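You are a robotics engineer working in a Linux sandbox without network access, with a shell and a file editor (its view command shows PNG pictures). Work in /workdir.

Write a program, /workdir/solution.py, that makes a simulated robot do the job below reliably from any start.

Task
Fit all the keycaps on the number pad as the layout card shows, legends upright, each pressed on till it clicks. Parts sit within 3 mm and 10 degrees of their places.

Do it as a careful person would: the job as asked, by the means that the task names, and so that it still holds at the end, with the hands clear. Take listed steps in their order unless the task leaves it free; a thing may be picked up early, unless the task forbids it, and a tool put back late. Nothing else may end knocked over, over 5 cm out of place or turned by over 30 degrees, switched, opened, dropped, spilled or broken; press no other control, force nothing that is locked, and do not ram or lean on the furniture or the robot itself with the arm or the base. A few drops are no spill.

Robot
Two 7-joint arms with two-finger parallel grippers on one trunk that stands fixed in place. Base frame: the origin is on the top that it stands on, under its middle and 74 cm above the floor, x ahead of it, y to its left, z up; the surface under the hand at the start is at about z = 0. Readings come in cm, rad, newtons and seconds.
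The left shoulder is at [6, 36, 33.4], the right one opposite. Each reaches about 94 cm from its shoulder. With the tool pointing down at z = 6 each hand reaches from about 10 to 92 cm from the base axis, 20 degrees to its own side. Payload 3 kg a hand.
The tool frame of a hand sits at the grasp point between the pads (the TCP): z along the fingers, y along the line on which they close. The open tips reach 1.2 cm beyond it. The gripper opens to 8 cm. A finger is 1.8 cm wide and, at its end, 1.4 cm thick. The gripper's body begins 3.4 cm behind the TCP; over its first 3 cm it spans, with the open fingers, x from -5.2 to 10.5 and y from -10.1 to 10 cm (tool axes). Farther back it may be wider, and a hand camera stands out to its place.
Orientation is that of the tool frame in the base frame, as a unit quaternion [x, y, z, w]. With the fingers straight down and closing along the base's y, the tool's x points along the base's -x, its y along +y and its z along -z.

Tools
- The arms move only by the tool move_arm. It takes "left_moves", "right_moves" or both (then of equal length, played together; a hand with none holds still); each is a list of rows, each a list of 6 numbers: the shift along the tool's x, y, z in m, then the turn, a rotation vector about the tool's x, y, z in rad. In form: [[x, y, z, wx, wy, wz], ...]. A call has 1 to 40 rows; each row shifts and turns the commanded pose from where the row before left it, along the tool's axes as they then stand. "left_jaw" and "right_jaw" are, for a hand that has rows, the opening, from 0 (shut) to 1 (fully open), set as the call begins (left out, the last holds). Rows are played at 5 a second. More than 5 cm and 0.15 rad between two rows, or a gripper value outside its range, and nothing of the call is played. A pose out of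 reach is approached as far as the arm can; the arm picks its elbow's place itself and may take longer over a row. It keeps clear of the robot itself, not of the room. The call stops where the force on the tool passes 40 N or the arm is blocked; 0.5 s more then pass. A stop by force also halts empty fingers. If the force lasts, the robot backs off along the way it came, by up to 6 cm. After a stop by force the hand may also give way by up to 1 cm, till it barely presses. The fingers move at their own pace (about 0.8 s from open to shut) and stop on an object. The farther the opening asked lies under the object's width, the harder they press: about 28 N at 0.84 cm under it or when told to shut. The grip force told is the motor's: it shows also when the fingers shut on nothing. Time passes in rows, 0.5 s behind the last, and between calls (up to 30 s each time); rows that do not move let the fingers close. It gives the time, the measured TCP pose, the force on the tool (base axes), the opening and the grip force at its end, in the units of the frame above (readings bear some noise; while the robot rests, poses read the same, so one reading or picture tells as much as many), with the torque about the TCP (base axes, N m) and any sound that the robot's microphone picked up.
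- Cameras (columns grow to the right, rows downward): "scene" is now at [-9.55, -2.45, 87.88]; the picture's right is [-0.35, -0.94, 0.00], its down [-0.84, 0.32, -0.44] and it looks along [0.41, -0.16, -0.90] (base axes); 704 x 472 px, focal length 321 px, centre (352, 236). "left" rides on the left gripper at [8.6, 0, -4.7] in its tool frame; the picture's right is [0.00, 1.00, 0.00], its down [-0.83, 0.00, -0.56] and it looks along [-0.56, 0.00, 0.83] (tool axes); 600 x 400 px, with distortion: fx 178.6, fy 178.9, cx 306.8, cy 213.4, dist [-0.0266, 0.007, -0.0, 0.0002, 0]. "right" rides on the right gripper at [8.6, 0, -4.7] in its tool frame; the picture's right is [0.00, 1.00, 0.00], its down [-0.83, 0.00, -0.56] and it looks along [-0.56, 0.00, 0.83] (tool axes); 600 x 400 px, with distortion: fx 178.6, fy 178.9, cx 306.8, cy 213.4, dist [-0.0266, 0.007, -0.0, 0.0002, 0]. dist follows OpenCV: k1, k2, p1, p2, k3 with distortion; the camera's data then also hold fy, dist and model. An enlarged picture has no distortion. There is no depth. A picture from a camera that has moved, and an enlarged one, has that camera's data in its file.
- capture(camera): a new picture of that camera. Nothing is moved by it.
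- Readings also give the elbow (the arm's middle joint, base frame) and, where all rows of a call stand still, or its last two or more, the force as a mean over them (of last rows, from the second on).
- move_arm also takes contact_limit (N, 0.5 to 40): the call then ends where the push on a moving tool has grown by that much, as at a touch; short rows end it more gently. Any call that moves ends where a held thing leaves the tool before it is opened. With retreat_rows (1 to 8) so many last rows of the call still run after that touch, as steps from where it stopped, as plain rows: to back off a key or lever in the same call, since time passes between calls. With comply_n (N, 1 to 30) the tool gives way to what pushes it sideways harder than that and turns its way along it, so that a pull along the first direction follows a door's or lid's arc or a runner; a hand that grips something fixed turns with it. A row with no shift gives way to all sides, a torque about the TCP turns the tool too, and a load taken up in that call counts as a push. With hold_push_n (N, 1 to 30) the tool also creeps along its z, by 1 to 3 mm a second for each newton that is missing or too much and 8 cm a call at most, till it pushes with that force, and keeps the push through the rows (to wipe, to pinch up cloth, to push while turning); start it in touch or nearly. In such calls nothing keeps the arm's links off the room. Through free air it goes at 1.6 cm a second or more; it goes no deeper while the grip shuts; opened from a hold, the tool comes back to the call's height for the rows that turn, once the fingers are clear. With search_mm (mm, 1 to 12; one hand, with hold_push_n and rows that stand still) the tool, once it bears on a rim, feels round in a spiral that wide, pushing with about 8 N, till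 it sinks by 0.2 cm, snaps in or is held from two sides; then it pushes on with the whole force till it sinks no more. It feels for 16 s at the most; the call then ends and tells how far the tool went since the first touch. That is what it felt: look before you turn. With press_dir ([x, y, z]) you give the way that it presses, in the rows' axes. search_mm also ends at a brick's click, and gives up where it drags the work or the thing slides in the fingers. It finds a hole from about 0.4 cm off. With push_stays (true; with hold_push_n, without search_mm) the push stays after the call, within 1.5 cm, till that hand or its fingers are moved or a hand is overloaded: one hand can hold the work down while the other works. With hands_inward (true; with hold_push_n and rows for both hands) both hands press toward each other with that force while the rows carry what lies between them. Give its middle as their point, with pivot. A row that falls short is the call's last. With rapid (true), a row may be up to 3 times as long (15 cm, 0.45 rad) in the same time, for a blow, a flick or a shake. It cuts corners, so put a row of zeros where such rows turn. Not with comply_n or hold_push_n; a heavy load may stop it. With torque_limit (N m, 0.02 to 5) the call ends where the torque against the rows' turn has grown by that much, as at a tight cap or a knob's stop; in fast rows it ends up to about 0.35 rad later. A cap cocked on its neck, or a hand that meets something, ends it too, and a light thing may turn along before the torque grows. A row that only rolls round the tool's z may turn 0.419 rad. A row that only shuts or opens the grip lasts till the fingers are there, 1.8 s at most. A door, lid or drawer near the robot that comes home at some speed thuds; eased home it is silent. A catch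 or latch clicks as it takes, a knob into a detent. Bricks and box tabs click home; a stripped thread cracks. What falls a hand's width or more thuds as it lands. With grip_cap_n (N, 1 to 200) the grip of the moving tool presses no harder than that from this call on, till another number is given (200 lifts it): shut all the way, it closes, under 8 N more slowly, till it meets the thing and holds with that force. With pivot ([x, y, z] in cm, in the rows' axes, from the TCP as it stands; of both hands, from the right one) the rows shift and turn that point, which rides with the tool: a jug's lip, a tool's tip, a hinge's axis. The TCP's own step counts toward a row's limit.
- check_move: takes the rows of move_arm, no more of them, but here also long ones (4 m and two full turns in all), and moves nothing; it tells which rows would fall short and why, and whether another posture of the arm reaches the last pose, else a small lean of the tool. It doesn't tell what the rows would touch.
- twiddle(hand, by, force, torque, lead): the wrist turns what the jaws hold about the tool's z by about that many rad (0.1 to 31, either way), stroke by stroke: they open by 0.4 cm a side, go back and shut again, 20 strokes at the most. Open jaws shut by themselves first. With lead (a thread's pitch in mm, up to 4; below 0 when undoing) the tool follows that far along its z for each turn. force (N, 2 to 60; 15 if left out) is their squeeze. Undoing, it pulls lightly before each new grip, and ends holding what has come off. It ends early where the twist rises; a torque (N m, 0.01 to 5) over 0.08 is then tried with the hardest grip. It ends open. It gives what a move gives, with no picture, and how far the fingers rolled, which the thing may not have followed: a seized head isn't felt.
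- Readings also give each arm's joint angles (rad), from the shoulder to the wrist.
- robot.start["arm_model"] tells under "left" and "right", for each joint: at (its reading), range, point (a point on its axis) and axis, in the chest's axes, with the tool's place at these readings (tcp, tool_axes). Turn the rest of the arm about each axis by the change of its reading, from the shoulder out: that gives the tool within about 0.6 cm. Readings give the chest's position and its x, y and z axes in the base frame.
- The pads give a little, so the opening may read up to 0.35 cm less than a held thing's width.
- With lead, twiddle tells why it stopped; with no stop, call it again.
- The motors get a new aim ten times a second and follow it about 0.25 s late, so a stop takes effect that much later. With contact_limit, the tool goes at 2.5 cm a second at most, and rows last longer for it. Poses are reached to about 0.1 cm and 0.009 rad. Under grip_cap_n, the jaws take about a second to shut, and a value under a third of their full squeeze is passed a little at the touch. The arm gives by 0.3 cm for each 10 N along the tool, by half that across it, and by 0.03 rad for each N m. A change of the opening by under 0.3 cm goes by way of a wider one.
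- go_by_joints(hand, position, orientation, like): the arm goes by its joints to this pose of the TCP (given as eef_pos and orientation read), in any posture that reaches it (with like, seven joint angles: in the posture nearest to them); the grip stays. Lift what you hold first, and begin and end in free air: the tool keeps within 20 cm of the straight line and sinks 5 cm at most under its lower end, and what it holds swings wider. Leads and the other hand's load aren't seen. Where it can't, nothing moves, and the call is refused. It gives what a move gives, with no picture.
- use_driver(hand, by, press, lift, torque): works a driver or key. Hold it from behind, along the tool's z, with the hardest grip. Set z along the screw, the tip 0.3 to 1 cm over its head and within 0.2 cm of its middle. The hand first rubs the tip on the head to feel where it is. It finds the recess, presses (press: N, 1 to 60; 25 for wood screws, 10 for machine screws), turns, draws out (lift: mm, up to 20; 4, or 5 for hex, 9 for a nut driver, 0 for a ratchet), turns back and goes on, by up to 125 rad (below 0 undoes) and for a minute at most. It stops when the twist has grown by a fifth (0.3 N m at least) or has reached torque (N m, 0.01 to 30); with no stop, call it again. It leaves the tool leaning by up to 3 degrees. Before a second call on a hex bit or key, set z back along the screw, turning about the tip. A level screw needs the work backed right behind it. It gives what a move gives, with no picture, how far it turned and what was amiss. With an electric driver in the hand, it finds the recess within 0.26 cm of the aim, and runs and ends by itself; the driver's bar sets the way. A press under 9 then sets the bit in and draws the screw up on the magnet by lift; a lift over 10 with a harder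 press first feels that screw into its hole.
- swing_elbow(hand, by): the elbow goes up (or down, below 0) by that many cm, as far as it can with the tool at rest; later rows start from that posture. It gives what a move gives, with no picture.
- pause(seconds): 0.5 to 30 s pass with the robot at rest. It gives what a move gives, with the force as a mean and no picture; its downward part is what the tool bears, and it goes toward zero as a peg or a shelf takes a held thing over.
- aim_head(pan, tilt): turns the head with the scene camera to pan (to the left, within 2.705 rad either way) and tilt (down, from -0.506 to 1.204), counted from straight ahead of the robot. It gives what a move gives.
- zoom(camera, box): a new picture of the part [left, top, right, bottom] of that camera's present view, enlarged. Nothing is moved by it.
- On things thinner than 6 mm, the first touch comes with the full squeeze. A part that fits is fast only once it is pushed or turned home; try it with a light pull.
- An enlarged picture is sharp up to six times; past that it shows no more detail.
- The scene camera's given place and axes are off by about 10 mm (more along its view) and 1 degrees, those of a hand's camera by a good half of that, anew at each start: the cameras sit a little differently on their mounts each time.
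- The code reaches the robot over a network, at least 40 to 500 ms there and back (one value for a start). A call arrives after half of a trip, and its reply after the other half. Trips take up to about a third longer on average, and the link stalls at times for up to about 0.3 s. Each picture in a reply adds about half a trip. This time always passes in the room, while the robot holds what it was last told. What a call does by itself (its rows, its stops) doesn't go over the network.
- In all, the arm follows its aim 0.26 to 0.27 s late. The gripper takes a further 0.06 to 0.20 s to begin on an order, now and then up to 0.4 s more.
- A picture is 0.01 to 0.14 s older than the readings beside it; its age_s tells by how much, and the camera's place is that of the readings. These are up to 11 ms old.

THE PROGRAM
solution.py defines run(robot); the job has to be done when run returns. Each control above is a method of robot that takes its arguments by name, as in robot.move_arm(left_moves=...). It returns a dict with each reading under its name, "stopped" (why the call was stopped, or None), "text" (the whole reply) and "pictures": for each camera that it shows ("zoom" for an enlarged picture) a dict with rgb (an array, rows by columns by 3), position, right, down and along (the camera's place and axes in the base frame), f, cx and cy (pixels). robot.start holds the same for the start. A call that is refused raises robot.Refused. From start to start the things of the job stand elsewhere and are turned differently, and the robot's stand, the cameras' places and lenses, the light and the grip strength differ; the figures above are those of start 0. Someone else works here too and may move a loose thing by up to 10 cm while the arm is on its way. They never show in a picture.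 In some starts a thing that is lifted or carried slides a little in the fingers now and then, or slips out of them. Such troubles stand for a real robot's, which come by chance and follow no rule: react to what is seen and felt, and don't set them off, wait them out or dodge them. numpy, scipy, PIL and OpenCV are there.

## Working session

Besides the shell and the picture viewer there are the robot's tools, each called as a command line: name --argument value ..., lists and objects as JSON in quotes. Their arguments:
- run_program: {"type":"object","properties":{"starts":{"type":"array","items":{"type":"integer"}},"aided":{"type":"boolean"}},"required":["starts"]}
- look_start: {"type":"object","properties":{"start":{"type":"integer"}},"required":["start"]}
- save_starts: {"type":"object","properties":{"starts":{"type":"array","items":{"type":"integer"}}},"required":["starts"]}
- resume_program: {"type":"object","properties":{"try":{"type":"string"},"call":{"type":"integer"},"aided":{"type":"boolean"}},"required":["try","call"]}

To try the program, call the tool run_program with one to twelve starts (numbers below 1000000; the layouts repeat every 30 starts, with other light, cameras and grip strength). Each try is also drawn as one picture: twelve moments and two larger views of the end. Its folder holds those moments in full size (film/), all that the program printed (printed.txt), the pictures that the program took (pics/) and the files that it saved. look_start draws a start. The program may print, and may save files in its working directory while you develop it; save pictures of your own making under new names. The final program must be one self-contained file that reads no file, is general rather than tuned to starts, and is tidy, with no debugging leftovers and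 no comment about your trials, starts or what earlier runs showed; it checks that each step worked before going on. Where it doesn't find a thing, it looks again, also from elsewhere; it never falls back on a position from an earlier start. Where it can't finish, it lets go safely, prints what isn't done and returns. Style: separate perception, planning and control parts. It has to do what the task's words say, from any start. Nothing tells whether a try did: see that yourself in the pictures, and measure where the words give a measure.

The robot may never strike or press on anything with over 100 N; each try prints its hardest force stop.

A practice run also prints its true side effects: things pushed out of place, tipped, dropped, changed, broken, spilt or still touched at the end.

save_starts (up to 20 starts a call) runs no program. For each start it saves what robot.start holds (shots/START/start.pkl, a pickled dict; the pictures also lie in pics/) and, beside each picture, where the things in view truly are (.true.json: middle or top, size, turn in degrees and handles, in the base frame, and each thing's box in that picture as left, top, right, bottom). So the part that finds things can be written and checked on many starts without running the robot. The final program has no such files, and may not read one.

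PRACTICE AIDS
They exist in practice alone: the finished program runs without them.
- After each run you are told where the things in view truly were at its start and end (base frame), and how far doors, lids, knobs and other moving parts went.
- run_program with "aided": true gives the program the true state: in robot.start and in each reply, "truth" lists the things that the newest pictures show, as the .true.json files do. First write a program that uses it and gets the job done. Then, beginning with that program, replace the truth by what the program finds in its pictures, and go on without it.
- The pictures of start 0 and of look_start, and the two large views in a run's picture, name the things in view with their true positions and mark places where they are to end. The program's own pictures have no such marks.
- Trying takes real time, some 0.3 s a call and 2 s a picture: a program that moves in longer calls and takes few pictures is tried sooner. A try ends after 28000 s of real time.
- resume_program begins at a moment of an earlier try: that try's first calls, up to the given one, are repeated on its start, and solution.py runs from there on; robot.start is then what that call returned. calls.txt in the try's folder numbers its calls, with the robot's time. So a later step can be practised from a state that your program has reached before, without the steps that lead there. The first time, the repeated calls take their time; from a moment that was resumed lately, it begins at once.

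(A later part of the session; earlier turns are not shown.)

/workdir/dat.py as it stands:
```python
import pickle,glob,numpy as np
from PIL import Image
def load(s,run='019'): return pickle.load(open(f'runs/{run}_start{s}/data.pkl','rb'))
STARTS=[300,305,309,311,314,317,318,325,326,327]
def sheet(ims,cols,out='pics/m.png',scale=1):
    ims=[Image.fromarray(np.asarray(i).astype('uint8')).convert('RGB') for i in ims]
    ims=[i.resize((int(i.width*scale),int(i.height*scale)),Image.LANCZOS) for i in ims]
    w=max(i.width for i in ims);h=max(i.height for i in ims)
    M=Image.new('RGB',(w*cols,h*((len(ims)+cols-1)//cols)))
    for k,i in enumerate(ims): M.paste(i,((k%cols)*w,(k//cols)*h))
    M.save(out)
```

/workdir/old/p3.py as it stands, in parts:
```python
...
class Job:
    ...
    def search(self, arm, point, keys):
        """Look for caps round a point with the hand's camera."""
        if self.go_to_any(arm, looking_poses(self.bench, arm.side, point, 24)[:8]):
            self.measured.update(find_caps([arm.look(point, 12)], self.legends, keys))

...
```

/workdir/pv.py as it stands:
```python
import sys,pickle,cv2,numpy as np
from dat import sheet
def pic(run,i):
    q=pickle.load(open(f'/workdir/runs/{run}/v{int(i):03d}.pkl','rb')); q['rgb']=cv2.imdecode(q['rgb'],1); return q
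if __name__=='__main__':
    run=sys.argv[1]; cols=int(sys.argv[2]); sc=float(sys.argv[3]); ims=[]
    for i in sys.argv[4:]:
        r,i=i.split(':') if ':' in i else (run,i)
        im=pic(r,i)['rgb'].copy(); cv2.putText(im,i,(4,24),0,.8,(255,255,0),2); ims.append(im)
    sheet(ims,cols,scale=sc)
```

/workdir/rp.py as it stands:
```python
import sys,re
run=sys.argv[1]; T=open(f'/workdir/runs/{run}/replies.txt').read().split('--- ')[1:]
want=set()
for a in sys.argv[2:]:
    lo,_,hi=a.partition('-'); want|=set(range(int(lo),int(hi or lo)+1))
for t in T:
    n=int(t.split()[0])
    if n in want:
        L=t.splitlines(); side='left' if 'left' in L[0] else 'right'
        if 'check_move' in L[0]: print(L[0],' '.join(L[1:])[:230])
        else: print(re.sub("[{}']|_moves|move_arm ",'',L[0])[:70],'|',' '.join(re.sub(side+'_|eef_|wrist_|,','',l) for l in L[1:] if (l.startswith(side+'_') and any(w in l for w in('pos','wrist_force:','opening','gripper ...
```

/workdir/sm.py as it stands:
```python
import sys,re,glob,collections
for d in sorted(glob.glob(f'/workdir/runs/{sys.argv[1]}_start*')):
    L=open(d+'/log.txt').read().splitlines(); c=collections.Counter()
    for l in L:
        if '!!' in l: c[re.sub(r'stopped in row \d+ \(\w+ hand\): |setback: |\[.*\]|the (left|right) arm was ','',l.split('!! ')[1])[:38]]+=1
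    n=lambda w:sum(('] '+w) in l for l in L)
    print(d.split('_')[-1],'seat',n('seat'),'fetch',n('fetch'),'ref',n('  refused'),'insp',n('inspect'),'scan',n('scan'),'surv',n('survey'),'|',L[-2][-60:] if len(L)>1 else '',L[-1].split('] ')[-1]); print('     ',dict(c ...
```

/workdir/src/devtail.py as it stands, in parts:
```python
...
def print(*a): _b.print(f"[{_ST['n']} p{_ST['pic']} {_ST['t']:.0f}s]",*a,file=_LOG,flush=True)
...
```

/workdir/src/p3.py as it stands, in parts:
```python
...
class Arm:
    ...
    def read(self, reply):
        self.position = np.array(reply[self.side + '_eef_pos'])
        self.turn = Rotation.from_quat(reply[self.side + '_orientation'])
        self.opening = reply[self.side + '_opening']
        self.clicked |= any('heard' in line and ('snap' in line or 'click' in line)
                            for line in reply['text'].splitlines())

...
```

run_program --starts '[3055,3056,3058,3060,3085,3088,3013,3014,3017,3020,3021,3024]' --aided true

```text
start 3055: the program ran to its end; ended at 1362 s after 758 calls; force stops 0; side effects: none; picture: runs/043_start3055/film.png
truly, at the start (base frame, cm): number pad middle [15.5, -1.9, 1.1], turned -90.0 degrees; num lock keycap middle [26.7, 12.6, 1.0], turned 171.0 degrees; slash keycap middle [37.0, 21.3, 1.0], turned -139.0 degrees; star keycap middle [30.6, -0.7, 0.6], turned -120.0 degrees; minus keycap middle [46.3, -27.9, 0.6], turned -158.0 degrees; seven keycap middle [33.8, -25.2, 1.0], turned -176.0 degrees; eight keycap middle [35.6, -6.2, 0.6], turned 95.0 degrees; nine keycap middle [34.6, 16.5, 1.0], turned 34.0 degrees; plus keycap middle [6.7, -22.1, 0.6], turned 108.0 degrees; four keycap middle [24.6, -32.3, 0.6], turned -100.0 degrees; five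 keycap middle [12.7, -15.3, 0.6], turned 98.0 degrees; six keycap middle [14.9, 11.3, 0.6], turned 48.0 degrees; one keycap middle [22.0, 27.5, 0.6], turned 176.0 degrees; two keycap middle [30.8, -14.7, 1.0], turned 171.0 degrees; three keycap middle [25.0, 1.0, 0.6], turned -137.0 degrees; enter keycap middle [10.5, 19.5, 0.6], turned -151.0 degrees
truly, at the end (base frame, cm): number pad middle [15.5, -1.9, 1.1], turned -90.0 degrees; num lock keycap middle [18.9, 1.0, 2.8], turned -91.0 degrees; slash keycap middle [18.9, -0.9, 2.8], turned -89.0 degrees; star keycap middle [18.9, -2.8, 2.8], turned -89.0 degrees; minus keycap middle [18.9, -4.7, 2.8], turned -89.0 degrees; seven keycap middle [17.0, 1.0, 2.8], turned -90.0 degrees; eight keycap middle [17.0, -0.9, 2.8], turned -88.0 degrees; nine keycap middle [17.0, -2.8, 2.8], turned -92.0 degrees; plus keycap middle [16.1, -4.7, 2.8], turned -91.0 degrees; four keycap middle [15.1, 1.0, 2.8], turned -90.0 degrees; five keycap middle [15.1, -0.9, 2.8], turned -90.0 degrees; six keycap middle [15.1, -2.8, 2.8], turned -90.0 degrees; one keycap middle [13.2, 1.0, 2.8], turned -90.0 degrees; two keycap middle [13.2, -0.9, 2.8], turned -90.0 degrees; three keycap middle [13.2, -2.8, 2.8], turned -90.0 degrees; enter keycap middle [12.3, -4.8, 2.8], turned -90.0 degrees
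2 events; [758 p108 1362s] All the caps are fitted.
[758 p108 1362s] real 1319

start 3056: the program ran to its end; ended at 1398 s after 844 calls; force stops 0; side effects: none; picture: runs/043_start3056/film.png
truly, at the start (base frame, cm): number pad middle [17.1, 4.5, 1.1], turned 77.0 degrees; num lock keycap middle [39.8, 0.4, 0.6], turned 77.0 degrees; slash keycap middle [29.3, 18.8, 1.0], turned -119.0 degrees; star keycap middle [33.4, -12.1, 1.0], turned -113.0 degrees; minus keycap middle [26.1, -29.0, 0.6], turned -92.0 degrees; seven keycap middle [34.1, -19.0, 1.0], turned -173.0 degrees; eight keycap middle [28.2, -1.8, 0.6], turned -157.0 degrees; nine keycap middle [31.1, 8.4, 0.6], turned 35.0 degrees; plus keycap middle [8.5, -7.0, 0.6], turned -78.0 degrees; four keycap middle [32.9, 4.5, 0.6], turned 3.0 degrees; five keycap middle [17.5, 25.6, 0.6], turned 94.0 degrees; six keycap middle [20.8, 37.9, 0.6], turned 148.0 degrees; one keycap middle [25.8, 24.3, 1.0], turned 154.0 degrees; two keycap middle [44.5, 0.7, 0.6], turned -101.0 degrees; three keycap middle [42.4, 5.5, 0.6], turned -23.0 degrees; enter keycap middle [52.1, 26.6, 0.6], turned -169.0 degrees
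truly, at the end (base frame, cm): number pad middle [17.1, 4.5, 1.1], turned 77.0 degrees; num lock keycap middle [13.1, 2.5, 2.8], turned 79.0 degrees; slash keycap middle [13.6, 4.3, 2.8], turned 76.0 degrees; star keycap middle [14.0, 6.2, 2.8], turned 76.0 degrees; minus keycap middle [14.4, 8.0, 2.8], turned 75.0 degrees; seven keycap middle [15.0, 2.0, 2.8], turned 77.0 degrees; eight keycap middle [15.4, 3.9, 2.8], turned 77.0 degrees; nine keycap middle [15.8, 5.7, 2.8], turned 77.0 degrees; plus keycap middle [17.2, 7.4, 2.8], turned 77.0 degrees; four keycap middle [16.8, 1.6, 2.8], turned 75.0 degrees; five keycap middle [17.3, 3.5, 2.8], turned 77.0 degrees; six keycap middle [17.7, 5.3, 2.8], turned 75.0 degrees; one keycap middle [18.7, 1.2, 2.8], turned 77.0 degrees; two keycap middle [19.1, 3.0, 2.8], turned 75.0 degrees; three keycap middle [19.6, 4.9, 2.8], turned 76.0 degrees; enter keycap middle [20.9, 6.5, 2.8], turned 75.0 degrees
4 events; [844 p124 1398s] All the caps are fitted.
[844 p124 1398s] real 1418

start 3058: the program ran to its end; ended at 1184 s after 631 calls; force stops 1, the hardest at 40 N; side effects: none; picture: runs/043_start3058/film.png
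truly, at the start (base frame, cm): number pad middle [15.6, 3.1, 1.1], turned -77.0 degrees; num lock keycap middle [36.8, 23.7, 1.0], turned -3.0 degrees; slash keycap middle [32.1, 31.7, 0.6], turned 163.0 degrees; star keycap middle [17.0, -13.5, 0.6], turned -138.0 degrees; minus keycap middle [31.2, 2.0, 0.6], turned 167.0 degrees; seven keycap middle [34.6, -18.4, 1.0], turned -173.0 degrees; eight keycap middle [32.6, -28.8, 0.6], turned 15.0 degrees; nine keycap middle [19.4, 28.1, 0.6], turned -115.0 degrees; plus keycap middle [27.0, -21.0, 1.0], turned -86.0 degrees; four keycap middle [28.5, -26.2, 0.6], turned 1.0 degrees; five keycap middle [27.5, 7.3, 0.6], turned 140.0 degrees; six keycap middle [42.7, 25.7, 0.6], turned -64.0 degrees; one keycap middle [12.3, 22.8, 0.6], turned 101.0 degrees; two keycap middle [29.4, -13.1, 1.0], turned -120.0 degrees; three keycap middle [36.5, 6.1, 0.6], turned 114.0 degrees; enter keycap middle [23.8, 26.1, 1.0], turned 163.0 degrees
truly, at the end (base frame, cm): number pad middle [15.6, 3.2, 1.1], turned -77.0 degrees; num lock keycap middle [18.3, 6.8, 2.8], turned -77.0 degrees; slash keycap middle [18.7, 4.9, 2.8], turned -77.0 degrees; star keycap middle [19.1, 3.1, 2.8], turned -77.0 degrees; minus keycap middle [19.6, 1.2, 2.8], turned -78.0 degrees; seven keycap middle [16.4, 6.4, 2.8], turned -77.0 degrees; eight keycap middle [16.9, 4.5, 2.8], turned -77.0 degrees; nine keycap middle [17.3, 2.6, 2.8], turned -77.0 degrees; plus keycap middle [16.8, 0.6, 2.8], turned -80.0 degrees; four keycap middle [14.6, 5.9, 2.8], turned -78.0 degrees; five keycap middle [15.0, 4.1, 2.8], turned -74.0 degrees; six keycap middle [15.4, 2.2, 2.8], turned -77.0 degrees; one keycap middle [12.7, 5.5, 2.8], turned -77.0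 degrees; two keycap middle [13.1, 3.7, 2.8], turned -78.0 degrees; three keycap middle [13.6, 1.8, 2.8], turned -77.0 degrees; enter keycap middle [13.1, -0.3, 2.8], turned -77.0 degrees
1 events; [631 p92 1184s] All the caps are fitted.
[631 p92 1184s] real 1167

start 3060: the program ran to its end; ended at 1305 s after 741 calls; force stops 0; side effects: none; picture: runs/043_start3060/film.png
truly, at the start (base frame, cm): number pad middle [18.2, -5.4, 1.1], turned 97.0 degrees; num lock keycap middle [34.9, -8.4, 0.6], turned 173.0 degrees; slash keycap middle [41.2, -10.5, 0.6], turned 34.0 degrees; star keycap middle [33.6, -38.4, 0.6], turned -164.0 degrees; minus keycap middle [8.9, -18.8, 0.6], turned -54.0 degrees; seven keycap middle [33.7, -27.3, 1.0], turned -173.0 degrees; eight keycap middle [6.2, -6.5, 0.6], turned -139.0 degrees; nine keycap middle [24.9, 5.9, 1.0], turned -77.0 degrees; plus keycap middle [30.0, -17.0, 1.0], turned 32.0 degrees; four keycap middle [42.6, -17.9, 0.6], turned -168.0 degrees; five keycap middle [28.9, -7.1, 0.6], turned -94.0 degrees; six keycap middle [19.4, 3.5, 0.6], turned 23.0 degrees; one keycap middle [7.8, 6.3, 0.6], turned 149.0 degrees; two keycap middle [11.6, 5.6, 0.6], turned -12.0 degrees; three keycap middle [36.8, 11.3, 1.0], turned 23.0 degrees; enter keycap middle [50.7, 13.8, 0.6], turned -107.0 degrees
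truly, at the end (base frame, cm): number pad middle [18.2, -5.4, 1.1], turned 97.0 degrees; num lock keycap middle [15.1, -8.7, 2.8], turned 98.0 degrees; slash keycap middle [14.9, -6.8, 2.8], turned 98.0 degrees; star keycap middle [14.7, -4.9, 2.8], turned 97.0 degrees; minus keycap middle [14.4, -3.0, 2.8], turned 98.0 degrees; seven keycap middle [17.0, -8.4, 2.8], turned 100.0 degrees; eight keycap middle [16.8, -6.5, 2.8], turned 97.0 degrees; nine keycap middle [16.5, -4.7, 2.8], turned 97.0 degrees; plus keycap middle [17.3, -2.6, 2.8], turned 94.0 degrees; four keycap middle [18.9, -8.2, 2.8], turned 97.0 degrees; five keycap middle [18.7, -6.3, 2.8], turned 97.0 degrees; six keycap middle [18.4, -4.4, 2.8], turned 96.0 degrees; one keycap middle [20.8, -8.0, 2.8], turned 96.0 degrees; two keycap middle [20.6, -6.1, 2.8], turned 97.0 degrees; three keycap middle [20.3, -4.2, 2.8], turned 97.0 degrees; enter keycap middle [21.0, -2.2, 2.8], turned 97.0 degrees
2 events; [741 p103 1305s] All the caps are fitted.
[741 p103 1305s] real 1282

start 3085: the program ran to its end; ended at 1246 s after 757 calls; force stops 0; side effects: none; picture: runs/043_start3085/film.png
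truly, at the start (base frame, cm): number pad middle [15.5, -1.9, 1.1], turned -90.0 degrees; num lock keycap middle [26.7, 12.6, 1.0], turned 171.0 degrees; slash keycap middle [37.0, 21.3, 1.0], turned -139.0 degrees; star keycap middle [30.6, -0.7, 0.6], turned -120.0 degrees; minus keycap middle [46.3, -27.9, 0.6], turned -158.0 degrees; seven keycap middle [33.8, -25.2, 1.0], turned -176.0 degrees; eight keycap middle [35.6, -6.2, 0.6], turned 95.0 degrees; nine keycap middle [34.6, 16.5, 1.0], turned 34.0 degrees; plus keycap middle [6.7, -22.1, 0.6], turned 108.0 degrees; four keycap middle [24.6, -32.3, 0.6], turned -100.0 degrees; five keycap middle [12.7, -15.3, 0.6], turned 98.0 degrees; six keycap middle [14.9, 11.3, 0.6], turned 48.0 degrees; one keycap middle [22.0, 27.5, 0.6], turned 176.0 degrees; two keycap middle [30.8, -14.7, 1.0], turned 171.0 degrees; three keycap middle [25.0, 1.0, 0.6], turned -137.0 degrees; enter keycap middle [10.5, 19.5, 0.6], turned -151.0 degrees
truly, at the end (base frame, cm): number pad middle [15.5, -1.9, 1.1], turned -90.0 degrees; num lock keycap middle [18.9, 0.9, 2.8], turned -90.0 degrees; slash keycap middle [18.9, -1.0, 2.8], turned -89.0 degrees; star keycap middle [18.9, -2.9, 2.8], turned -91.0 degrees; minus keycap middle [18.9, -4.8, 2.8], turned -91.0 degrees; seven keycap middle [17.0, 0.9, 2.8], turned -88.0 degrees; eight keycap middle [17.0, -1.0, 2.8], turned -90.0 degrees; nine keycap middle [17.0, -2.9, 2.8], turned -90.0 degrees; plus keycap middle [16.1, -4.8, 2.8], turned -90.0 degrees; four keycap middle [15.1, 0.9, 2.8], turned -90.0 degrees; five keycap middle [15.1, -1.0, 2.8], turned -90.0 degrees; six keycap middle [15.1, -2.9, 2.8], turned -91.0 degrees; one keycap middle [13.2, 0.9, 2.8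], turned -90.0 degrees; two keycap middle [13.2, -1.0, 2.8], turned -89.0 degrees; three keycap middle [13.2, -2.9, 2.8], turned -91.0 degrees; enter keycap middle [12.3, -4.8, 2.8], turned -90.0 degrees
2 events; [757 p107 1246s] All the caps are fitted.
[757 p107 1246s] real 1221

start 3088: the program ran to its end; ended at 1000 s after 626 calls; force stops 0; side effects: none; picture: runs/043_start3088/film.png
truly, at the start (base frame, cm): number pad middle [15.6, 3.1, 1.1], turned -77.0 degrees; num lock keycap middle [36.8, 23.7, 1.0], turned -3.0 degrees; slash keycap middle [32.1, 31.7, 0.6], turned 163.0 degrees; star keycap middle [17.0, -13.5, 0.6], turned -138.0 degrees; minus keycap middle [31.2, 2.0, 0.6], turned 167.0 degrees; seven keycap middle [34.6, -18.4, 1.0], turned -173.0 degrees; eight keycap middle [32.6, -28.8, 0.6], turned 15.0 degrees; nine keycap middle [19.4, 28.1, 0.6], turned -115.0 degrees; plus keycap middle [27.0, -21.0, 1.0], turned -86.0 degrees; four keycap middle [28.5, -26.2, 0.6], turned 1.0 degrees; five keycap middle [27.5, 7.3, 0.6], turned 140.0 degrees; six keycap middle [42.7, 25.7, 0.6], turned -64.0 degrees; one keycap middle [12.2, 22.8, 0.6], turned 101.0 degrees; two keycap middle [29.4, -13.1, 1.0], turned -120.0 degrees; three keycap middle [36.5, 6.1, 0.6], turned 114.0 degrees; enter keycap middle [23.8, 26.1, 1.0], turned 163.0 degrees
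truly, at the end (base frame, cm): number pad middle [15.6, 3.2, 1.1], turned -77.0 degrees; num lock keycap middle [18.3, 6.7, 2.8], turned -77.0 degrees; slash keycap middle [18.7, 4.8, 2.8], turned -78.0 degrees; star keycap middle [19.1, 3.0, 2.8], turned -77.0 degrees; minus keycap middle [19.5, 1.1, 2.8], turned -78.0 degrees; seven keycap middle [16.4, 6.3, 2.8], turned -77.0 degrees; eight keycap middle [16.8, 4.4, 2.8], turned -78.0 degrees; nine keycap middle [17.3, 2.6, 2.8], turned -77.0 degrees; plus keycap middle [16.7, 0.5, 2.8], turned -77.0 degrees; four keycap middle [14.6, 5.9, 2.8], turned -74.0 degrees; five keycap middle [15.0, 4.0, 2.8], turned -73.0 degrees; six keycap middle [15.4, 2.1, 2.8], turned -78.0 degrees; one keycap middle [12.7, 5.4, 2.8], turned -77.0 degrees; two keycap middle [13.1, 3.6, 2.8], turned -76.0 degrees; three keycap middle [13.5, 1.7, 2.8], turned -76.0 degrees; enter keycap middle [13.0, -0.3, 2.8], turned -78.0 degrees
0 events; [626 p92 1000s] All the caps are fitted.
[626 p92 1000s] real 1028

start 3013: the program ran to its end; ended at 1520 s after 814 calls; force stops 1, the hardest at 40 N; side effects: none; picture: runs/043_start3013/film.png
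truly, at the start (base frame, cm): number pad middle [27.8, 13.5, 1.1], turned -90.0 degrees; num lock keycap middle [11.4, 24.4, 0.6], turned 36.0 degrees; slash keycap middle [17.8, 12.5, 0.6], turned 39.0 degrees; star keycap middle [14.9, 18.6, 0.6], turned -13.0 degrees; minus keycap middle [14.9, 2.7, 0.6], turned 178.0 degrees; seven keycap middle [35.5, -10.9, 1.0], turned -161.0 degrees; eight keycap middle [43.8, 9.8, 0.6], turned -112.0 degrees; nine keycap middle [32.4, 42.7, 0.6], turned 83.0 degrees; plus keycap middle [38.5, 18.1, 0.6], turned -90.0 degrees; four keycap middle [39.6, 11.7, 0.6], turned -168.0 degrees; five keycap middle [29.6, 29.2, 1.0], turned -123.0 degrees; six keycap middle [43.9, 36.4, 0.6], turned 101.0 degrees; one keycap middle [48.4, 40.4, 0.6], turned -169.0 degrees; two keycap middle [14.0, -12.4, 0.6], turned -7.0 degrees; three keycap middle [34.0, 35.4, 1.0], turned -143.0 degrees; enter keycap middle [43.0, 18.2, 0.6], turned 2.0 degrees
truly, at the end (base frame, cm): number pad middle [27.8, 13.5, 1.1], turned -90.0 degrees; num lock keycap middle [31.2, 16.4, 2.8], turned -90.0 degrees; slash keycap middle [31.2, 14.4, 2.8], turned -89.0 degrees; star keycap middle [31.2, 12.5, 2.8], turned -91.0 degrees; minus keycap middle [31.2, 10.6, 2.8], turned -90.0 degrees; seven keycap middle [29.3, 16.4, 2.8], turned -91.0 degrees; eight keycap middle [29.3, 14.5, 2.8], turned -90.0 degrees; nine keycap middle [29.3, 12.6, 2.8], turned -91.0 degrees; plus keycap middle [28.3, 10.7, 2.8], turned -90.0 degrees; four keycap middle [27.4, 16.4, 2.8], turned -90.0 degrees; five keycap middle [27.4, 14.5, 2.8], turned -90.0 degrees; six keycap middle [27.4, 12.6, 2.8], turned -90.0 degrees; one keycap middle [25.5, 16.4, 2.8],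 turned -90.0 degrees; two keycap middle [25.5, 14.5, 2.8], turned -91.0 degrees; three keycap middle [25.5, 12.6, 2.8], turned -90.0 degrees; enter keycap middle [24.5, 10.7, 2.8], turned -88.0 degrees
1 events; [814 p108 1520s] All the caps are fitted.
[814 p108 1520s] real 1439

start 3014: the program ran to its end; ended at 1716 s after 919 calls; force stops 0; side effects: none; picture: runs/043_start3014/film.png
truly, at the start (base frame, cm): number pad middle [27.8, 8.5, 1.1], turned -90.0 degrees; num lock keycap middle [18.2, 7.9, 0.6], turned 147.0 degrees; slash keycap middle [17.3, 33.9, 0.6], turned -18.0 degrees; star keycap middle [16.7, -10.6, 0.6], turned -21.0 degrees; minus keycap middle [12.5, 2.3, 0.6], turned -154.0 degrees; seven keycap middle [34.6, -13.4, 1.0], turned -173.0 degrees; eight keycap middle [4.2, 22.0, 0.6], turned 78.0 degrees; nine keycap middle [45.6, 34.1, 0.6], turned 55.0 degrees; plus keycap middle [13.9, -2.5, 0.6], turned 30.0 degrees; four keycap middle [30.2, -23.0, 0.6], turned -57.0 degrees; five keycap middle [30.8, 18.0, 1.0], turned -161.0 degrees; six keycap middle [40.3, 7.6, 0.6], turned 28.0 degrees; one keycap middle [28.1, 21.7, 1.0], turned 64.0 degrees; two keycap middle [38.0, 12.9, 0.6], turned -27.0 degrees; three keycap middle [28.2, 37.3, 0.6], turned 57.0 degrees; enter keycap middle [34.6, 30.2, 1.0], turned -172.0 degrees
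truly, at the end (base frame, cm): number pad middle [27.7, 8.4, 1.1], turned -90.0 degrees; num lock keycap middle [31.1, 11.3, 2.8], turned -88.0 degrees; slash keycap middle [31.1, 9.4, 2.8], turned -89.0 degrees; star keycap middle [31.2, 7.5, 2.8], turned -90.0 degrees; minus keycap middle [31.2, 5.6, 2.8], turned -90.0 degrees; seven keycap middle [29.2, 11.3, 2.8], turned -90.0 degrees; eight keycap middle [29.2, 9.4, 2.8], turned -88.0 degrees; nine keycap middle [29.3, 7.5, 2.8], turned -90.0 degrees; plus keycap middle [28.3, 5.6, 2.8], turned -90.0 degrees; four keycap middle [27.3, 11.3, 2.8], turned -90.0 degrees; five keycap middle [27.3, 9.4, 2.8], turned -90.0 degrees; six keycap middle [27.3, 7.5, 2.8], turned -89.0 degrees; one keycap middle [25.4, 11.3, 2.8], turned -90.0 degrees; two keycap middle [25.4, 9.4, 2.8], turned -91.0 degrees; three keycap middle [25.4, 7.5, 2.8], turned -92.0 degrees; enter keycap middle [24.5, 5.6, 2.8], turned -90.0 degrees
5 events; [919 p136 1716s] All the caps are fitted.
[919 p136 1716s] real 1642

start 3017: the program ran to its end; ended at 1404 s after 762 calls; force stops 0; side effects: none; picture: runs/043_start3017/film.png
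truly, at the start (base frame, cm): number pad middle [27.8, 3.5, 1.1], turned -90.0 degrees; num lock keycap middle [17.8, 35.8, 0.6], turned 34.0 degrees; slash keycap middle [45.0, 30.1, 0.6], turned -85.0 degrees; minus keycap middle [38.2, 3.9, 0.6], turned -136.0 degrees; seven keycap middle [33.4, -17.5, 1.0], turned -173.0 degrees; eight keycap middle [34.4, -30.0, 0.6], turned -150.0 degrees; nine keycap middle [42.9, 19.1, 0.6], turned 159.0 degrees; plus keycap middle [15.4, -3.4, 0.6], turned 14.0 degrees; one keycap middle [40.0, 13.0, 0.6], turned -169.0 degrees; two keycap middle [42.3, 2.7, 0.6], turned -13.0 degrees; three keycap middle [36.5, 24.7, 1.0], turned 77.0 degrees; enter keycap middle [26.3, 18.9, 1.0], turned -96.0 degrees; zero keycap middle [23.3, -12.6, 1.0], turned -86.0 degrees; dot keycap middle [33.5, 34.1, 0.6], turned -9.0 degrees; layout card middle [56.3, 5.9, 13.3], turned -92.0 degrees; knurled knob middle [44.2, 39.0, 1.2], turned -90.0 degrees
truly, at the end (base frame, cm): number pad middle [27.8, 3.5, 1.1], turned -90.0 degrees; num lock keycap middle [31.2, 6.4, 2.8], turned -90.0 degrees; slash keycap middle [31.2, 4.4, 2.8], turned -90.0 degrees; star keycap middle [31.2, 2.5, 2.8], turned -87.0 degrees; minus keycap middle [31.2, 0.6, 2.8], turned -90.0 degrees; seven keycap middle [29.3, 6.3, 2.8], turned -87.0 degrees; eight keycap middle [29.3, 4.4, 2.8], turned -90.0 degrees; nine keycap middle [29.3, 2.5, 2.8], turned -91.0 degrees; plus keycap middle [28.3, 0.6, 2.8], turned -92.0 degrees; four keycap middle [27.3, 6.3, 2.8], turned -90.0 degrees; five keycap middle [27.4, 4.4, 2.8], turned -93.0 degrees; six keycap middle [27.4, 2.5, 2.8], turned -90.0 degrees; one keycap middle [25.4, 6.3, 2.8], turned -89.0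 degrees; two keycap middle [25.4, 4.4, 2.8], turned -90.0 degrees; three keycap middle [25.5, 2.5, 2.8], turned -90.0 degrees; enter keycap middle [24.5, 0.6, 2.8], turned -93.0 degrees
3 events; [761 p101 1404s] All the caps are fitted.
[761 p101 1404s] real 1307

start 3020: the program ran to its end; ended at 1316 s after 732 calls; force stops 0; side effects: none; picture: runs/043_start3020/film.png
truly, at the start (base frame, cm): number pad middle [27.8, 3.5, 1.1], turned -90.0 degrees; star keycap middle [17.2, -14.8, 0.6], turned 169.0 degrees; minus keycap middle [14.3, -2.7, 0.6], turned 27.0 degrees; seven keycap middle [37.5, -19.8, 1.0], turned -169.0 degrees; eight keycap middle [23.2, -32.0, 0.6], turned 95.0 degrees; nine keycap middle [15.1, 26.8, 0.6], turned -106.0 degrees; plus keycap middle [22.1, -21.8, 0.6], turned 173.0 degrees; four keycap middle [33.7, -16.5, 1.0], turned -46.0 degrees; one keycap middle [13.9, 10.5, 0.6], turned -19.0 degrees; two keycap middle [11.7, 4.0, 0.6], turned -98.0 degrees; three keycap middle [41.0, 5.5, 0.6], turned -98.0 degrees; enter keycap middle [42.0, -0.2, 0.6], turned 11.0 degrees; zero keycap middle [27.1, -15.6, 1.0], turned -82.0 degrees; dot keycap middle [42.2, 9.9, 0.6], turned 84.0 degrees; layout card middle [55.1, 5.3, 13.3], turned -92.0 degrees; cap tray middle [29.8, 20.5, 0.5], turned -90.0 degrees
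truly, at the end (base frame, cm): number pad middle [27.8, 3.5, 1.1], turned -90.0 degrees; num lock keycap middle [31.2, 6.4, 2.8], turned -90.0 degrees; slash keycap middle [31.2, 4.5, 2.8], turned -90.0 degrees; star keycap middle [31.2, 2.6, 2.8], turned -90.0 degrees; minus keycap middle [31.2, 0.7, 2.8], turned -92.0 degrees; seven keycap middle [29.3, 6.4, 2.8], turned -90.0 degrees; eight keycap middle [29.3, 4.5, 2.8], turned -90.0 degrees; nine keycap middle [29.3, 2.6, 2.8], turned -90.0 degrees; plus keycap middle [28.4, 0.7, 2.8], turned -90.0 degrees; four keycap middle [27.4, 6.4, 2.8], turned -90.0 degrees; five keycap middle [27.4, 4.5, 2.8], turned -90.0 degrees; six keycap middle [27.4, 2.6, 2.8], turned -89.0 degrees; one keycap middle [25.5, 6.4, 2.8], turned -90.0 degrees; two keycap middle [25.5, 4.5, 2.8], turned -89.0 degrees; three keycap middle [25.5, 2.6, 2.8], turned -90.0 degrees; enter keycap middle [24.5, 0.7, 2.8], turned -92.0 degrees
1 events; [732 p102 1316s] All the caps are fitted.
[732 p102 1316s] real 1298

start 3021: the program ran to its end; ended at 1180 s after 668 calls; force stops 0; side effects: none; picture: runs/043_start3021/film.png
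truly, at the start (base frame, cm): number pad middle [27.8, 3.5, 1.1], turned -90.0 degrees; slash keycap middle [40.4, 13.1, 0.6], turned 69.0 degrees; seven keycap middle [34.6, -18.4, 1.0], turned -173.0 degrees; eight keycap middle [37.4, 2.9, 0.6], turned 13.0 degrees; plus keycap middle [11.3, -24.9, 0.6], turned -19.0 degrees; five keycap middle [43.6, 1.3, 0.6], turned -143.0 degrees; six keycap middle [43.6, 23.5, 0.6], turned 40.0 degrees; two keycap middle [36.5, -11.4, 1.0], turned -148.0 degrees; enter keycap middle [25.5, 20.9, 1.0], turned -32.0 degrees; zero keycap middle [24.5, -13.4, 1.0], turned -87.0 degrees; layout card middle [58.3, 0.6, 13.3], turned -94.0 degrees; cap tray middle [29.8, -13.5, 0.5], turned -90.0 degrees; stem middle [31.2, 6.4, 2.4], slid to -0.0 (shut 0.0, open 0.4); knurled knob middle [44.2, 39.0, 1.2], turned -90.0 degrees; stem middle [31.2, 4.5, 2.4], slid to -0.0 (shut 0.0, open 0.4); stem middle [29.3, 6.4, 2.4], slid to -0.0 (shut 0.0, open 0.4)
truly, at the end (base frame, cm): number pad middle [27.8, 3.5, 1.1], turned -90.0 degrees; num lock keycap middle [31.2, 6.4, 2.8], turned -90.0 degrees; slash keycap middle [31.2, 4.5, 2.8], turned -90.0 degrees; star keycap middle [31.2, 2.6, 2.8], turned -88.0 degrees; minus keycap middle [31.2, 0.7, 2.8], turned -90.0 degrees; seven keycap middle [29.3, 6.4, 2.8], turned -90.0 degrees; eight keycap middle [29.3, 4.5, 2.8], turned -90.0 degrees; nine keycap middle [29.3, 2.6, 2.8], turned -90.0 degrees; plus keycap middle [28.3, 0.7, 2.8], turned -91.0 degrees; four keycap middle [27.4, 6.4, 2.8], turned -90.0 degrees; five keycap middle [27.4, 4.5, 2.8], turned -91.0 degrees; six keycap middle [27.4, 2.6, 2.8], turned -90.0 degrees; one keycap middle [25.5, 6.4, 2.8], turned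 -90.0 degrees; two keycap middle [25.5, 4.5, 2.8], turned -90.0 degrees; three keycap middle [25.5, 2.6, 2.8], turned -90.0 degrees; enter keycap middle [24.5, 0.7, 2.8], turned -92.0 degrees
truly, parts that move: stem slides from 0 (shut) to 4 (open) mm: -0 at the start, -0 to 4 on the way, -0 at the end
0 events; [668 p97 1180s] All the caps are fitted.
[668 p97 1180s] real 1168

start 3024: the program ran to its end; ended at 1485 s after 926 calls; force stops 0; side effects: none; picture: runs/043_start3024/film.png
truly, at the start (base frame, cm): number pad middle [27.8, 3.5, 1.1], turned -90.0 degrees; slash keycap middle [41.5, 16.7, 0.6], turned 93.0 degrees; star keycap middle [30.4, -30.2, 0.6], turned -79.0 degrees; seven keycap middle [34.6, -18.4, 1.0], turned -173.0 degrees; eight keycap middle [42.7, 2.1, 0.6], turned -15.0 degrees; plus keycap middle [12.0, -15.4, 0.6], turned 67.0 degrees; four keycap middle [37.9, 1.1, 0.6], turned 80.0 degrees; six keycap middle [39.1, 22.2, 0.6], turned 166.0 degrees; two keycap middle [42.8, -16.1, 0.6], turned -43.0 degrees; three keycap middle [42.2, 28.2, 0.6], turned 71.0 degrees; enter keycap middle [9.1, 25.1, 0.6], turned 88.0 degrees; zero keycap middle [24.5, -13.4, 1.0], turned -87.0 degrees; layout card middle [58.7, -2.3, 13.3], turned -81.0 degrees; stem middle [31.2, 6.4, 2.4], slid to -0.0 (shut 0.0, open 0.4); stem middle [31.2, 4.5, 2.4], slid to -0.0 (shut 0.0, open 0.4); stem middle [31.2, 2.5, 2.4], slid to -0.0 (shut 0.0, open 0.4)
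truly, at the end (base frame, cm): number pad middle [27.8, 3.5, 1.1], turned -90.0 degrees; num lock keycap middle [31.2, 6.4, 2.8], turned -90.0 degrees; slash keycap middle [31.2, 4.5, 2.8], turned -91.0 degrees; star keycap middle [31.2, 2.6, 2.8], turned -92.0 degrees; minus keycap middle [31.2, 0.7, 2.8], turned -90.0 degrees; seven keycap middle [29.3, 6.4, 2.8], turned -91.0 degrees; eight keycap middle [29.3, 4.5, 2.8], turned -90.0 degrees; nine keycap middle [29.3, 2.6, 2.8], turned -89.0 degrees; plus keycap middle [28.3, 0.7, 2.8], turned -90.0 degrees; four keycap middle [27.4, 6.4, 2.8], turned -90.0 degrees; five keycap middle [27.4, 4.5, 2.8], turned -89.0 degrees; six keycap middle [27.4, 2.6, 2.8], turned -90.0 degrees; one keycap middle [25.5, 6.4, 2.8], turned -90.0 degrees; two keycap middle [25.5, 4.5, 2.8], turned -90.0 degrees; three keycap middle [25.5, 2.6, 2.8], turned -90.0 degrees; enter keycap middle [24.5, 0.7, 2.8], turned -92.0 degrees
truly, parts that move: stem slides from 0 (shut) to 4 (open) mm: -0 at the start, -0 to 4 on the way, -0 at the end
5 events; [926 p134 1485s] All the caps are fitted.
[926 p134 1485s] real 1506
```

```bash
cd /workdir; cp -r src old/src_043; python3 sm.py 043; for r in 3058 3013; do echo == $r; grep -n -B8 -A6 "STOP" runs/043_start$r/log.txt | cut -c1-200; done
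```

```text
start3013 seat 17 fetch 10 ref 0 insp 16 scan 1 surv 1 | [814 p108 1520s] All the caps are fitted. real 1439
      {'STOP the force on the tool passed its ': 1}
start3014 seat 19 fetch 16 ref 5 insp 22 scan 1 surv 1 | [919 p136 1716s] All the caps are fitted. real 1642
      {'STOP the held thing left the tool; the': 2, 'the held thing left the tool; the comm': 2, 'a finger met something': 1}
start3017 seat 17 fetch 7 ref 0 insp 13 scan 0 surv 1 | [761 p101 1404s] All the caps are fitted. real 1307
      {'low swing ': 1, 'REFUSED go_by_joints it found no way t': 1, 'the right arm fell short': 1}
start3020 seat 18 fetch 6 ref 0 insp 13 scan 1 surv 1 | [732 p102 1316s] All the caps are fitted. real 1298
      {'the cap is not where it was seen': 1}
start3021 seat 17 fetch 5 ref 0 insp 11 scan 0 surv 1 | [668 p97 1180s] All the caps are fitted. real 1168
      {}
start3024 seat 19 fetch 17 ref 0 insp 25 scan 2 surv 1 | [926 p134 1485s] All the caps are fitted. real 1506
      {'the cap is not where it was seen': 1, 'STOP the held thing left the tool; the': 1, 'the held thing left the tool; the comm': 1, 'the cap has been moved': 2}
start3055 seat 20 fetch 9 ref 2 insp 17 scan 0 surv 1 | [758 p108 1362s] All the caps are fitted. real 1319
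      {'STOP the held thing left the tool; the': 1, 'the held thing left the tool; the comm': 1}
start3056 seat 20 fetch 9 ref 2 insp 18 scan 1 surv 1 | [844 p124 1398s] All the caps are fitted. real 1418
      {'STOP the held thing left the tool; the': 2, 'the held thing left the tool; the comm': 2}
start3058 seat 17 fetch 3 ref 0 insp 8 scan 0 surv 1 | [631 p92 1184s] All the caps are fitted. real 1167
      {'STOP the force on the tool passed its ': 1}
start3060 seat 19 fetch 8 ref 2 insp 15 scan 0 surv 1 | [741 p103 1305s] All the caps are fitted. real 1282
      {'STOP the held thing left the tool; the': 1, 'the held thing left the tool; the comm': 1}
start3085 seat 20 fetch 8 ref 1 insp 16 scan 1 surv 1 | [757 p107 1246s] All the caps are fitted. real 1221
      {'the cap is not where it was seen': 1, 'the left arm fell short': 1}
start3088 seat 17 fetch 3 ref 0 insp 8 scan 0 surv 1 | [626 p92 1000s] All the caps are fitted. real 1028
      {}
== 3058
50-[211 p44 360s]     lower 5 True pinch 3.05 F [0.0, 0.4, 1.6] click
51-[213 p44 363s] seat right eight [32.4, -28.7, 0.8] 15 tilt 0 (270, 15, 1.4, 0.12, [-0.71, 0.0], 0, '')
52-[216 p45 370s]   sight [32.59, -28.78, 0.0] 14.9 ('err', [-0.01, 0.02, -0.03], -0.1, 'tilt', 0)
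53-[219 p45 376s]     lower 5 False pinch 0.82 F [-0.5, 0.0, -1.1] 
54-[222 p45 381s]   held [-0.92, 0.0, 1.91] opening 1.38
55-[225 p46 390s]   track [-0.03, 0.04, -0.77] 8
56-[233 p46 403s]     lower 4 False pinch 3.13 F [-0.3, 1.0, 0.7] 
57-[233 p46 403s]   release [16.92, 4.43, 2.44] tilt 1 off [0.04, -0.01, 0.2] opening 1.38
58:[234 p46 404s] !! STOP stopped in row 1 (right hand): the force on the tool passed its limit at 40 N (the reading
59-[237 p47 407s]   shows True 0.96 [0.04, -0.02, 0.0] ('err', [0.08, 0.03, -0.03], -1.9, 'tilt', 0)
60-[241 p47 417s]     lower 5 True pinch 3.1 F [-0.3, -1.2, 1.9] click
61-[243 p47 420s] seat right two [29.5, -13.2, 0.8] -120 tilt 0 (90, 40, 1.4, 0.12, [-0.84, 0.0], 0, '')
62-[246 p48 428s]   sight [29.4, -13.15, 0.4] -120.3 ('err', [0.0, -0.05, -0.03], -0.3, 'tilt', 0)
63-[249 p48 434s]     lower 5 False pinch 1.16 F [-0.9, 0.6, -0.1] 
64-[253 p48 440s]   held [-1.29, 0.0, 1.81] opening 1.41
== 3013
255-[782 p104 1465s]   still missing []
256-[782 p104 1465s] seat right minus [18.2, 4.9, 0.6] -179 tilt 0 (180, 15, 1.4, 0.12, [-0.71, 0.0], 0, '')
257-[785 p105 1469s]   sight [18.14, 4.83, 0.0] -179.7 ('err', [0.04, -0.07, -0.03], -0.7, 'tilt', 0)
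258-[788 p105 1475s]     lower 5 False pinch 0.73 F [-0.1, -0.2, 0.7] 
259-[790 p105 1480s]   held [-0.88, 0.0, 1.96] opening 1.37
260-[793 p106 1483s]   track [0.07, -0.07, -0.1] 2
261-[797 p106 1492s]     lower 4 False pinch 3.14 F [-1.3, 0.1, 0.8] 
262-[799 p106 1494s]   release [31.22, 10.66, 2.4] tilt 0 off [-0.04, 0.05, 0.16] opening 1.37
263:[800 p106 1495s] !! STOP stopped in row 1 (right hand): the force on the tool passed its limit at 40 N (the reading
264-[803 p107 1499s]   shows True 0.97 [0.0, 0.0, 0.0] ('err', [0.05, -0.09, -0.03], -0.3, 'tilt', 0)
265-[807 p107 1509s]     lower 5 True pinch 3.03 F [0.8, 0.4, 1.4] click
266-[813 p108 1516s]   track [0.02, -0.02, -0.4] 17
267-[813 p108 1516s]   pad Pad(x=27.478517954944024, y=13.476677183496447, yaw=-90.40073069881863) 17
268-[814 p108 1520s] All the caps are fitted.
269-[814 p108 1520s] real 1439
```

```bash
cd /workdir; python3 rp.py 043_start3058 225-237 | cut -c1-330; echo; python3 rp.py 043_start3013 793-803 | cut -c1-330; grep -A3 "^--- 234 " runs/043_start3058/replies.txt | cut -c1-500; python3 pv.py 043_start3058 4 0.5 46 47 043_start3013:106 043_start3013:107
```

```text
225 zoom camera: right, box: [201, 184, 404, 319] | 
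226 right: 3 | pos: [17.1 4.48 5.73] force: [-0.3 -1.0 -0.5] opening: 1.38 gripper_force: 6.6
227 right: 1 | pos: [17.24 4.49 5.75] force: [0.4 -1.3 0.2] opening: 1.38 gripper_force: 7.2
228 right: 1 | pos: [17.22 4.49 5.75] force: [0.8 0.3 -0.1] opening: 1.38 gripper_force: 7.6
229 right: 1 | pos: [17.32 4.6 5.62] force: [0.4 0.1 0.4] opening: 1.38 gripper_force: 7.3
230 right: 1 | pos: [17.19 4.47 5.73] force: [-0.1 -0.3 0.5] opening: 1.38 gripper_force: 7.3
231 right: 1 | pos: [17.33 4.58 5.72] force: [0.3 -0.2 -0.3] opening: 1.38 gripper_force: 7.1
232 right: 1 | pos: [17.32 4.59 5.72] force: [0.1 -0.3 0.2] opening: 1.38 gripper_force: 7.4
233 right: 13, contact_limit: 4 | pos: [17.32 4.52 4.52] force: [-0.3 1.0 0.7] opening: 1.38 gripper_force: 7.3
234 right: 3, grip_cap_n: 8, right_jaw: 0.27249999999999996 | pos: [17.32 4.47 4.51] force: [-1.0 -0.5 1.0] opening: 2.52 gripper_force: 0.1
235 right: 4 | pos: [17.3 4.59 5.1] force: [-0.5 0.8 -0.4] opening: 1.98 gripper_force: 0.0
236 right: 3 | pos: [17.35 4.57 6.98] force: [-0.5 0.0 -0.3] opening: 1.98 gripper_force: 0.0
237 zoom camera: right, box: [226, 217, 380, 320] | 

793 zoom camera: right, box: [217, 180, 418, 314] | 
794 right: 3 | pos: [31.16 10.13 5.61] force: [0.0 0.9 -1.2] opening: 1.37 gripper_force: 6.4
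795 right: 1 | pos: [31.24 10.22 5.72] force: [0.9 -0.2 0.7] opening: 1.37 gripper_force: 6.9
796 right: 1 | pos: [31.24 10.32 5.72] force: [-0.3 0.0 0.0] opening: 1.37 gripper_force: 6.6
797 right: 13, contact_limit: 4 | pos: [31.34 10.28 4.53] force: [-1.3 0.1 0.8] opening: 1.37 gripper_force: 6.9
798 right: 1 | pos: [31.28 10.37 4.6] force: [-1.2 -0.6 0.4] opening: 1.37 gripper_force: 7.0
799 right: 1 | pos: [31.21 10.33 4.52] force: [-1.4 1.6 0.4] opening: 1.37 gripper_force: 6.7
800 right: 3, grip_cap_n: 8, right_jaw: 0.27125 | pos: [31.33 10.3 4.45] force: [1.0 0.2 1.1] opening: 2.19 gripper_force: 0.0
801 right: 4 | pos: [31.26 10.28 5.09] force: [-0.3 -0.3 -0.7] opening: 2.08 gripper_force: 0.0
802 right: 3 | pos: [31.3 10.22 7.2] force: [0.3 -0.2 -0.2] opening: 2.04 gripper_force: 0.0
803 zoom camera: right, box: [242, 208, 393, 309] | 
--- 234 move_arm {'right_moves': 3, 'grip_cap_n': 8, 'right_jaw': 0.27249999999999996}
t: 403.8
left_eef_pos: [-31.32, 80.42, 39.96]
left_orientation: [0.906, -0.424, 0.002, 0.001]
```

View /workdir/pics/m.png

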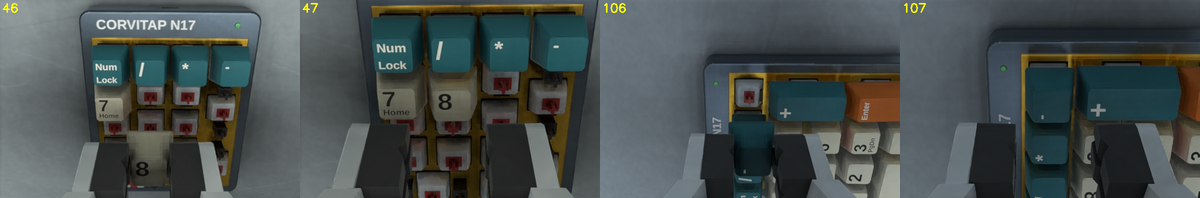

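```bash
cd /workdir; python3 - <<'EOF'
import re
for run,n in (('043_start3058',234),('043_start3013',800)):
    t=open(f'runs/{run}/replies.txt').read().split('--- ')
    print([b for b in t if b.startswith(f'{n} ')][0][-700:])
    print([l for l in open(f'runs/{run}/calls.txt') if l.startswith((f'{n} ',f'{n}:',f'{n}\t'))][:1])
EOF
grep -h "^ *23[3-5]" runs/043_start3058/calls.txt | cut -c1-500; cat runs/043_start3058/printed.txt | tail -5; grep -l "passed its limit" runs/*/log.txt
```

```text
left_opening: 2.2
left_gripper_force: 0.0
left_joint angles: [-2.222, 0.063, -0.049, 1.815, 0.003, 1.271, -0.005]
left_elbow: [-0.53, 43.65, 64.53]
right_eef_pos: [17.32, 4.47, 4.51]
right_orientation: [0.986, 0.106, 0.126, -0.014]
right_wrist_force: [-1.0, -0.5, 1.0]
right_mean force: [-1.05, -2.16, 4.45]
right_moment: [0.03, 0.01, -0.03]
right_opening: 2.52
right_gripper_force: 0.1
right_joint angles: [-1.077, -0.401, 2.492, 2.686, -0.068, 0.047, -1.826]
right_elbow: [1.98, -17.27, 60.08]
right joints allow a turn about the tool's z of: [0.175, -2.443]
chest position: [0.02, -0.0, 33.39]
chest axes: [[1.0, 0.0, 0.0], [0.0, 1.0, 0.0], [0.0, 0.0, 1.0]]
head pan, tilt: [-0.002, 1.199]
stops

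['234 403.8 s move_arm\n']
t_opening: 2.27
left_gripper_force: 0.0
left_joint angles: [-2.19, 0.059, -0.082, 1.819, 0.007, 1.264, -0.003]
left_elbow: [-0.41, 43.51, 64.75]
right_eef_pos: [31.33, 10.3, 4.45]
right_orientation: [-0.699, 0.702, -0.095, -0.092]
right_wrist_force: [1.0, 0.2, 1.1]
right_mean force: [-0.99, 0.8, 2.51]
right_moment: [0.01, 0.04, 0.06]
right_opening: 2.19
right_gripper_force: 0.0
right_joint angles: [0.86, 0.557, 0.232, 2.087, -0.36, 0.778, -0.201]
right_elbow: [19.86, -16.97, 56.09]
right joints allow a turn about the tool's z of: [2.967, -3.84]
chest position: [-0.02, 0.0, 33.4]
chest axes: [[1.0, 0.0, 0.0], [0.0, 1.0, 0.0], [0.0, 0.0, 1.0]]
head pan, tilt: [0.0, 1.201]
stops so far: 1, the

['800 1495.1 s move_arm\n']
233 402.7 s move_arm
234 403.8 s move_arm
235 405.5 s move_arm
1 events; [631 p92 1184s] All the caps are fitted.
[631 p92 1184s] real 1167

runs/014_start211/log.txt
runs/014_start241/log.txt
runs/021_start5/log.txt
runs/026_start0/log.txt
runs/026_start17/log.txt
runs/026_start5/log.txt
runs/028_start9/log.txt
runs/043_start3013/log.txt
runs/043_start3058/log.txt
```

```bash
cd /workdir; cat > v45.py <<'EOF'
import re,glob,sys,numpy as np
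from scipy.spatial.transform import Rotation as R
rows=[]
for run in sum([sorted(glob.glob(f'runs/{r}_*')) for r in sys.argv[1:]],[]):
    B={int(b.split()[0]):b for b in open(run+'/replies.txt').read().split('--- ')[1:]}
    seated=[]
    for l in open(run+'/log.txt'):
        m=re.search(r'\] (seat|finish|fetch) (\w+) (\w+).*tilt \d+ \((\d+), (-?\d+)',l)
        if m: kind,side,name,twist,pitch=m.groups()
        m=re.match(r'\[(\d+) .*release (\[.*?\])',l)
        if m and kind=='seat' and eval(m[2])[2]>2:
            n=int(m[1]); g=lambda b,k:np.array(eval(re.search(side+'_'+k+r': (\[.*?\]|[\d.-]+)',b)[1]))
            b0,b1,b2=B[n],B[n+1],B[n+2]
            q=R.from_quat(g(b0,'orientation')); z=(g(b0,'eef_pos')+q.apply([-.9,0,1.2]))[2]
            p=np.array(eval(m[2])); y=q.apply([0,1,0])
            nb=sum(abs(abs((s-p)@y)-1.9)<.3 and np.linalg.norm(s-p)<2.3 for s in seated); seated.append(p)
            rows.append((run[5:],n,name,int(pitch),nb,z,g(b1,'eef_pos')[2]-g(b0,'eef_pos')[2],float(g(b0,'opening')),float(g(b1,'opening')),float(g(b2,'opening')),np.linalg.norm(g(b1,'mean force')),g(b1,'mean force')[2]))
A=np.array([r[3:] for r in rows])
for nb in (0,1,2):
    a=A[A[:,1]==nb]; print('neighbours',nb,len(a))
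    for nme,v in (('corner z',a[:,2]),('dz',a[:,3]),('open1',a[:,5]-a[:,4]),('open2',a[:,6]-a[:,4]),('F',a[:,7])): print('  ',nme,np.round(np.percentile(v,[0,5,50,95,100]),2))
for r in sorted(rows,key=lambda r:-r[-2])[:12]: print(r[:5],np.round(r[5:],2))
EOF
python3 v45.py 039 041 043
```

```text
neighbours 0 270
   corner z [2.99 3.02 3.1  3.17 3.2 ]
   dz [-0.12 -0.07  0.    0.01  0.13]
   open1 [0.68 0.77 0.8  0.85 0.92]
   open2 [0.71 0.77 0.8  0.85 0.89]
   F [0.04 0.1  0.29 0.84 3.09]
neighbours 1 216
   corner z [3.   3.04 3.12 3.18 3.23]
   dz [-0.11 -0.08  0.01  0.03  0.08]
   open1 [0.75 0.77 0.8  0.84 1.14]
   open2 [0.6  0.77 0.8  0.84 1.32]
   F [0.07 0.38 0.73 1.39 5.06]
neighbours 2 108
   corner z [3.02 3.06 3.12 3.18 3.22]
   dz [-0.11 -0.06  0.02  0.04  0.08]
   open1 [0.71 0.76 0.8  0.84 0.93]
   open2 [0.74 0.76 0.8  0.84 0.87]
   F [0.39 0.66 1.24 1.82 2.77]
('043_start3058', 233, 'eight', 15, np.int64(1)) [ 3.13 -0.01  1.38  2.52  1.98  5.06  4.45]
('039_start3010', 437, 'eight', 15, np.int64(1)) [3.05 0.   1.41 2.2  2.22 4.18 3.89]
('043_start3088', 409, 'dot', 40, np.int64(0)) [ 3.02 -0.02  1.43  2.21  2.21  3.09  3.05]
('043_start3021', 351, 'minus', 15, np.int64(1)) [3.04 0.   1.36 2.2  2.19 3.07 2.68]
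('043_start3013', 799, 'minus', 15, np.int64(0)) [ 3.13 -0.07  1.37  2.19  2.08  2.81  2.51]
('039_start3006', 592, 'enter', 15, np.int64(2)) [ 3.12 -0.09  1.45  2.16  2.24  2.77  0.73]
('043_start3013', 424, 'six', 15, np.int64(2)) [ 3.04 -0.02  1.44  2.22  2.23  2.74  2.56]
('041_start3015', 369, 'slash', 15, np.int64(1)) [ 3.06 -0.02  1.38  2.21  2.22  2.52  2.15]
('039_start3011', 643, 'nine', 15, np.int64(2)) [ 3.1  -0.06  1.4   2.21  2.17  2.27  2.21]
('043_start3021', 560, 'plus', 15, np.int64(0)) [ 3.15 -0.08  3.29  4.1   4.1   2.    1.5 ]
('039_start3003', 468, 'plus', 15, np.int64(0)) [ 3.11 -0.07  3.27  4.08  4.08  1.98  1.89]
('043_start3056', 551, 'five', 15, np.int64(2)) [ 3.06 -0.01  1.44  2.22  2.24  1.96  1.94]
```

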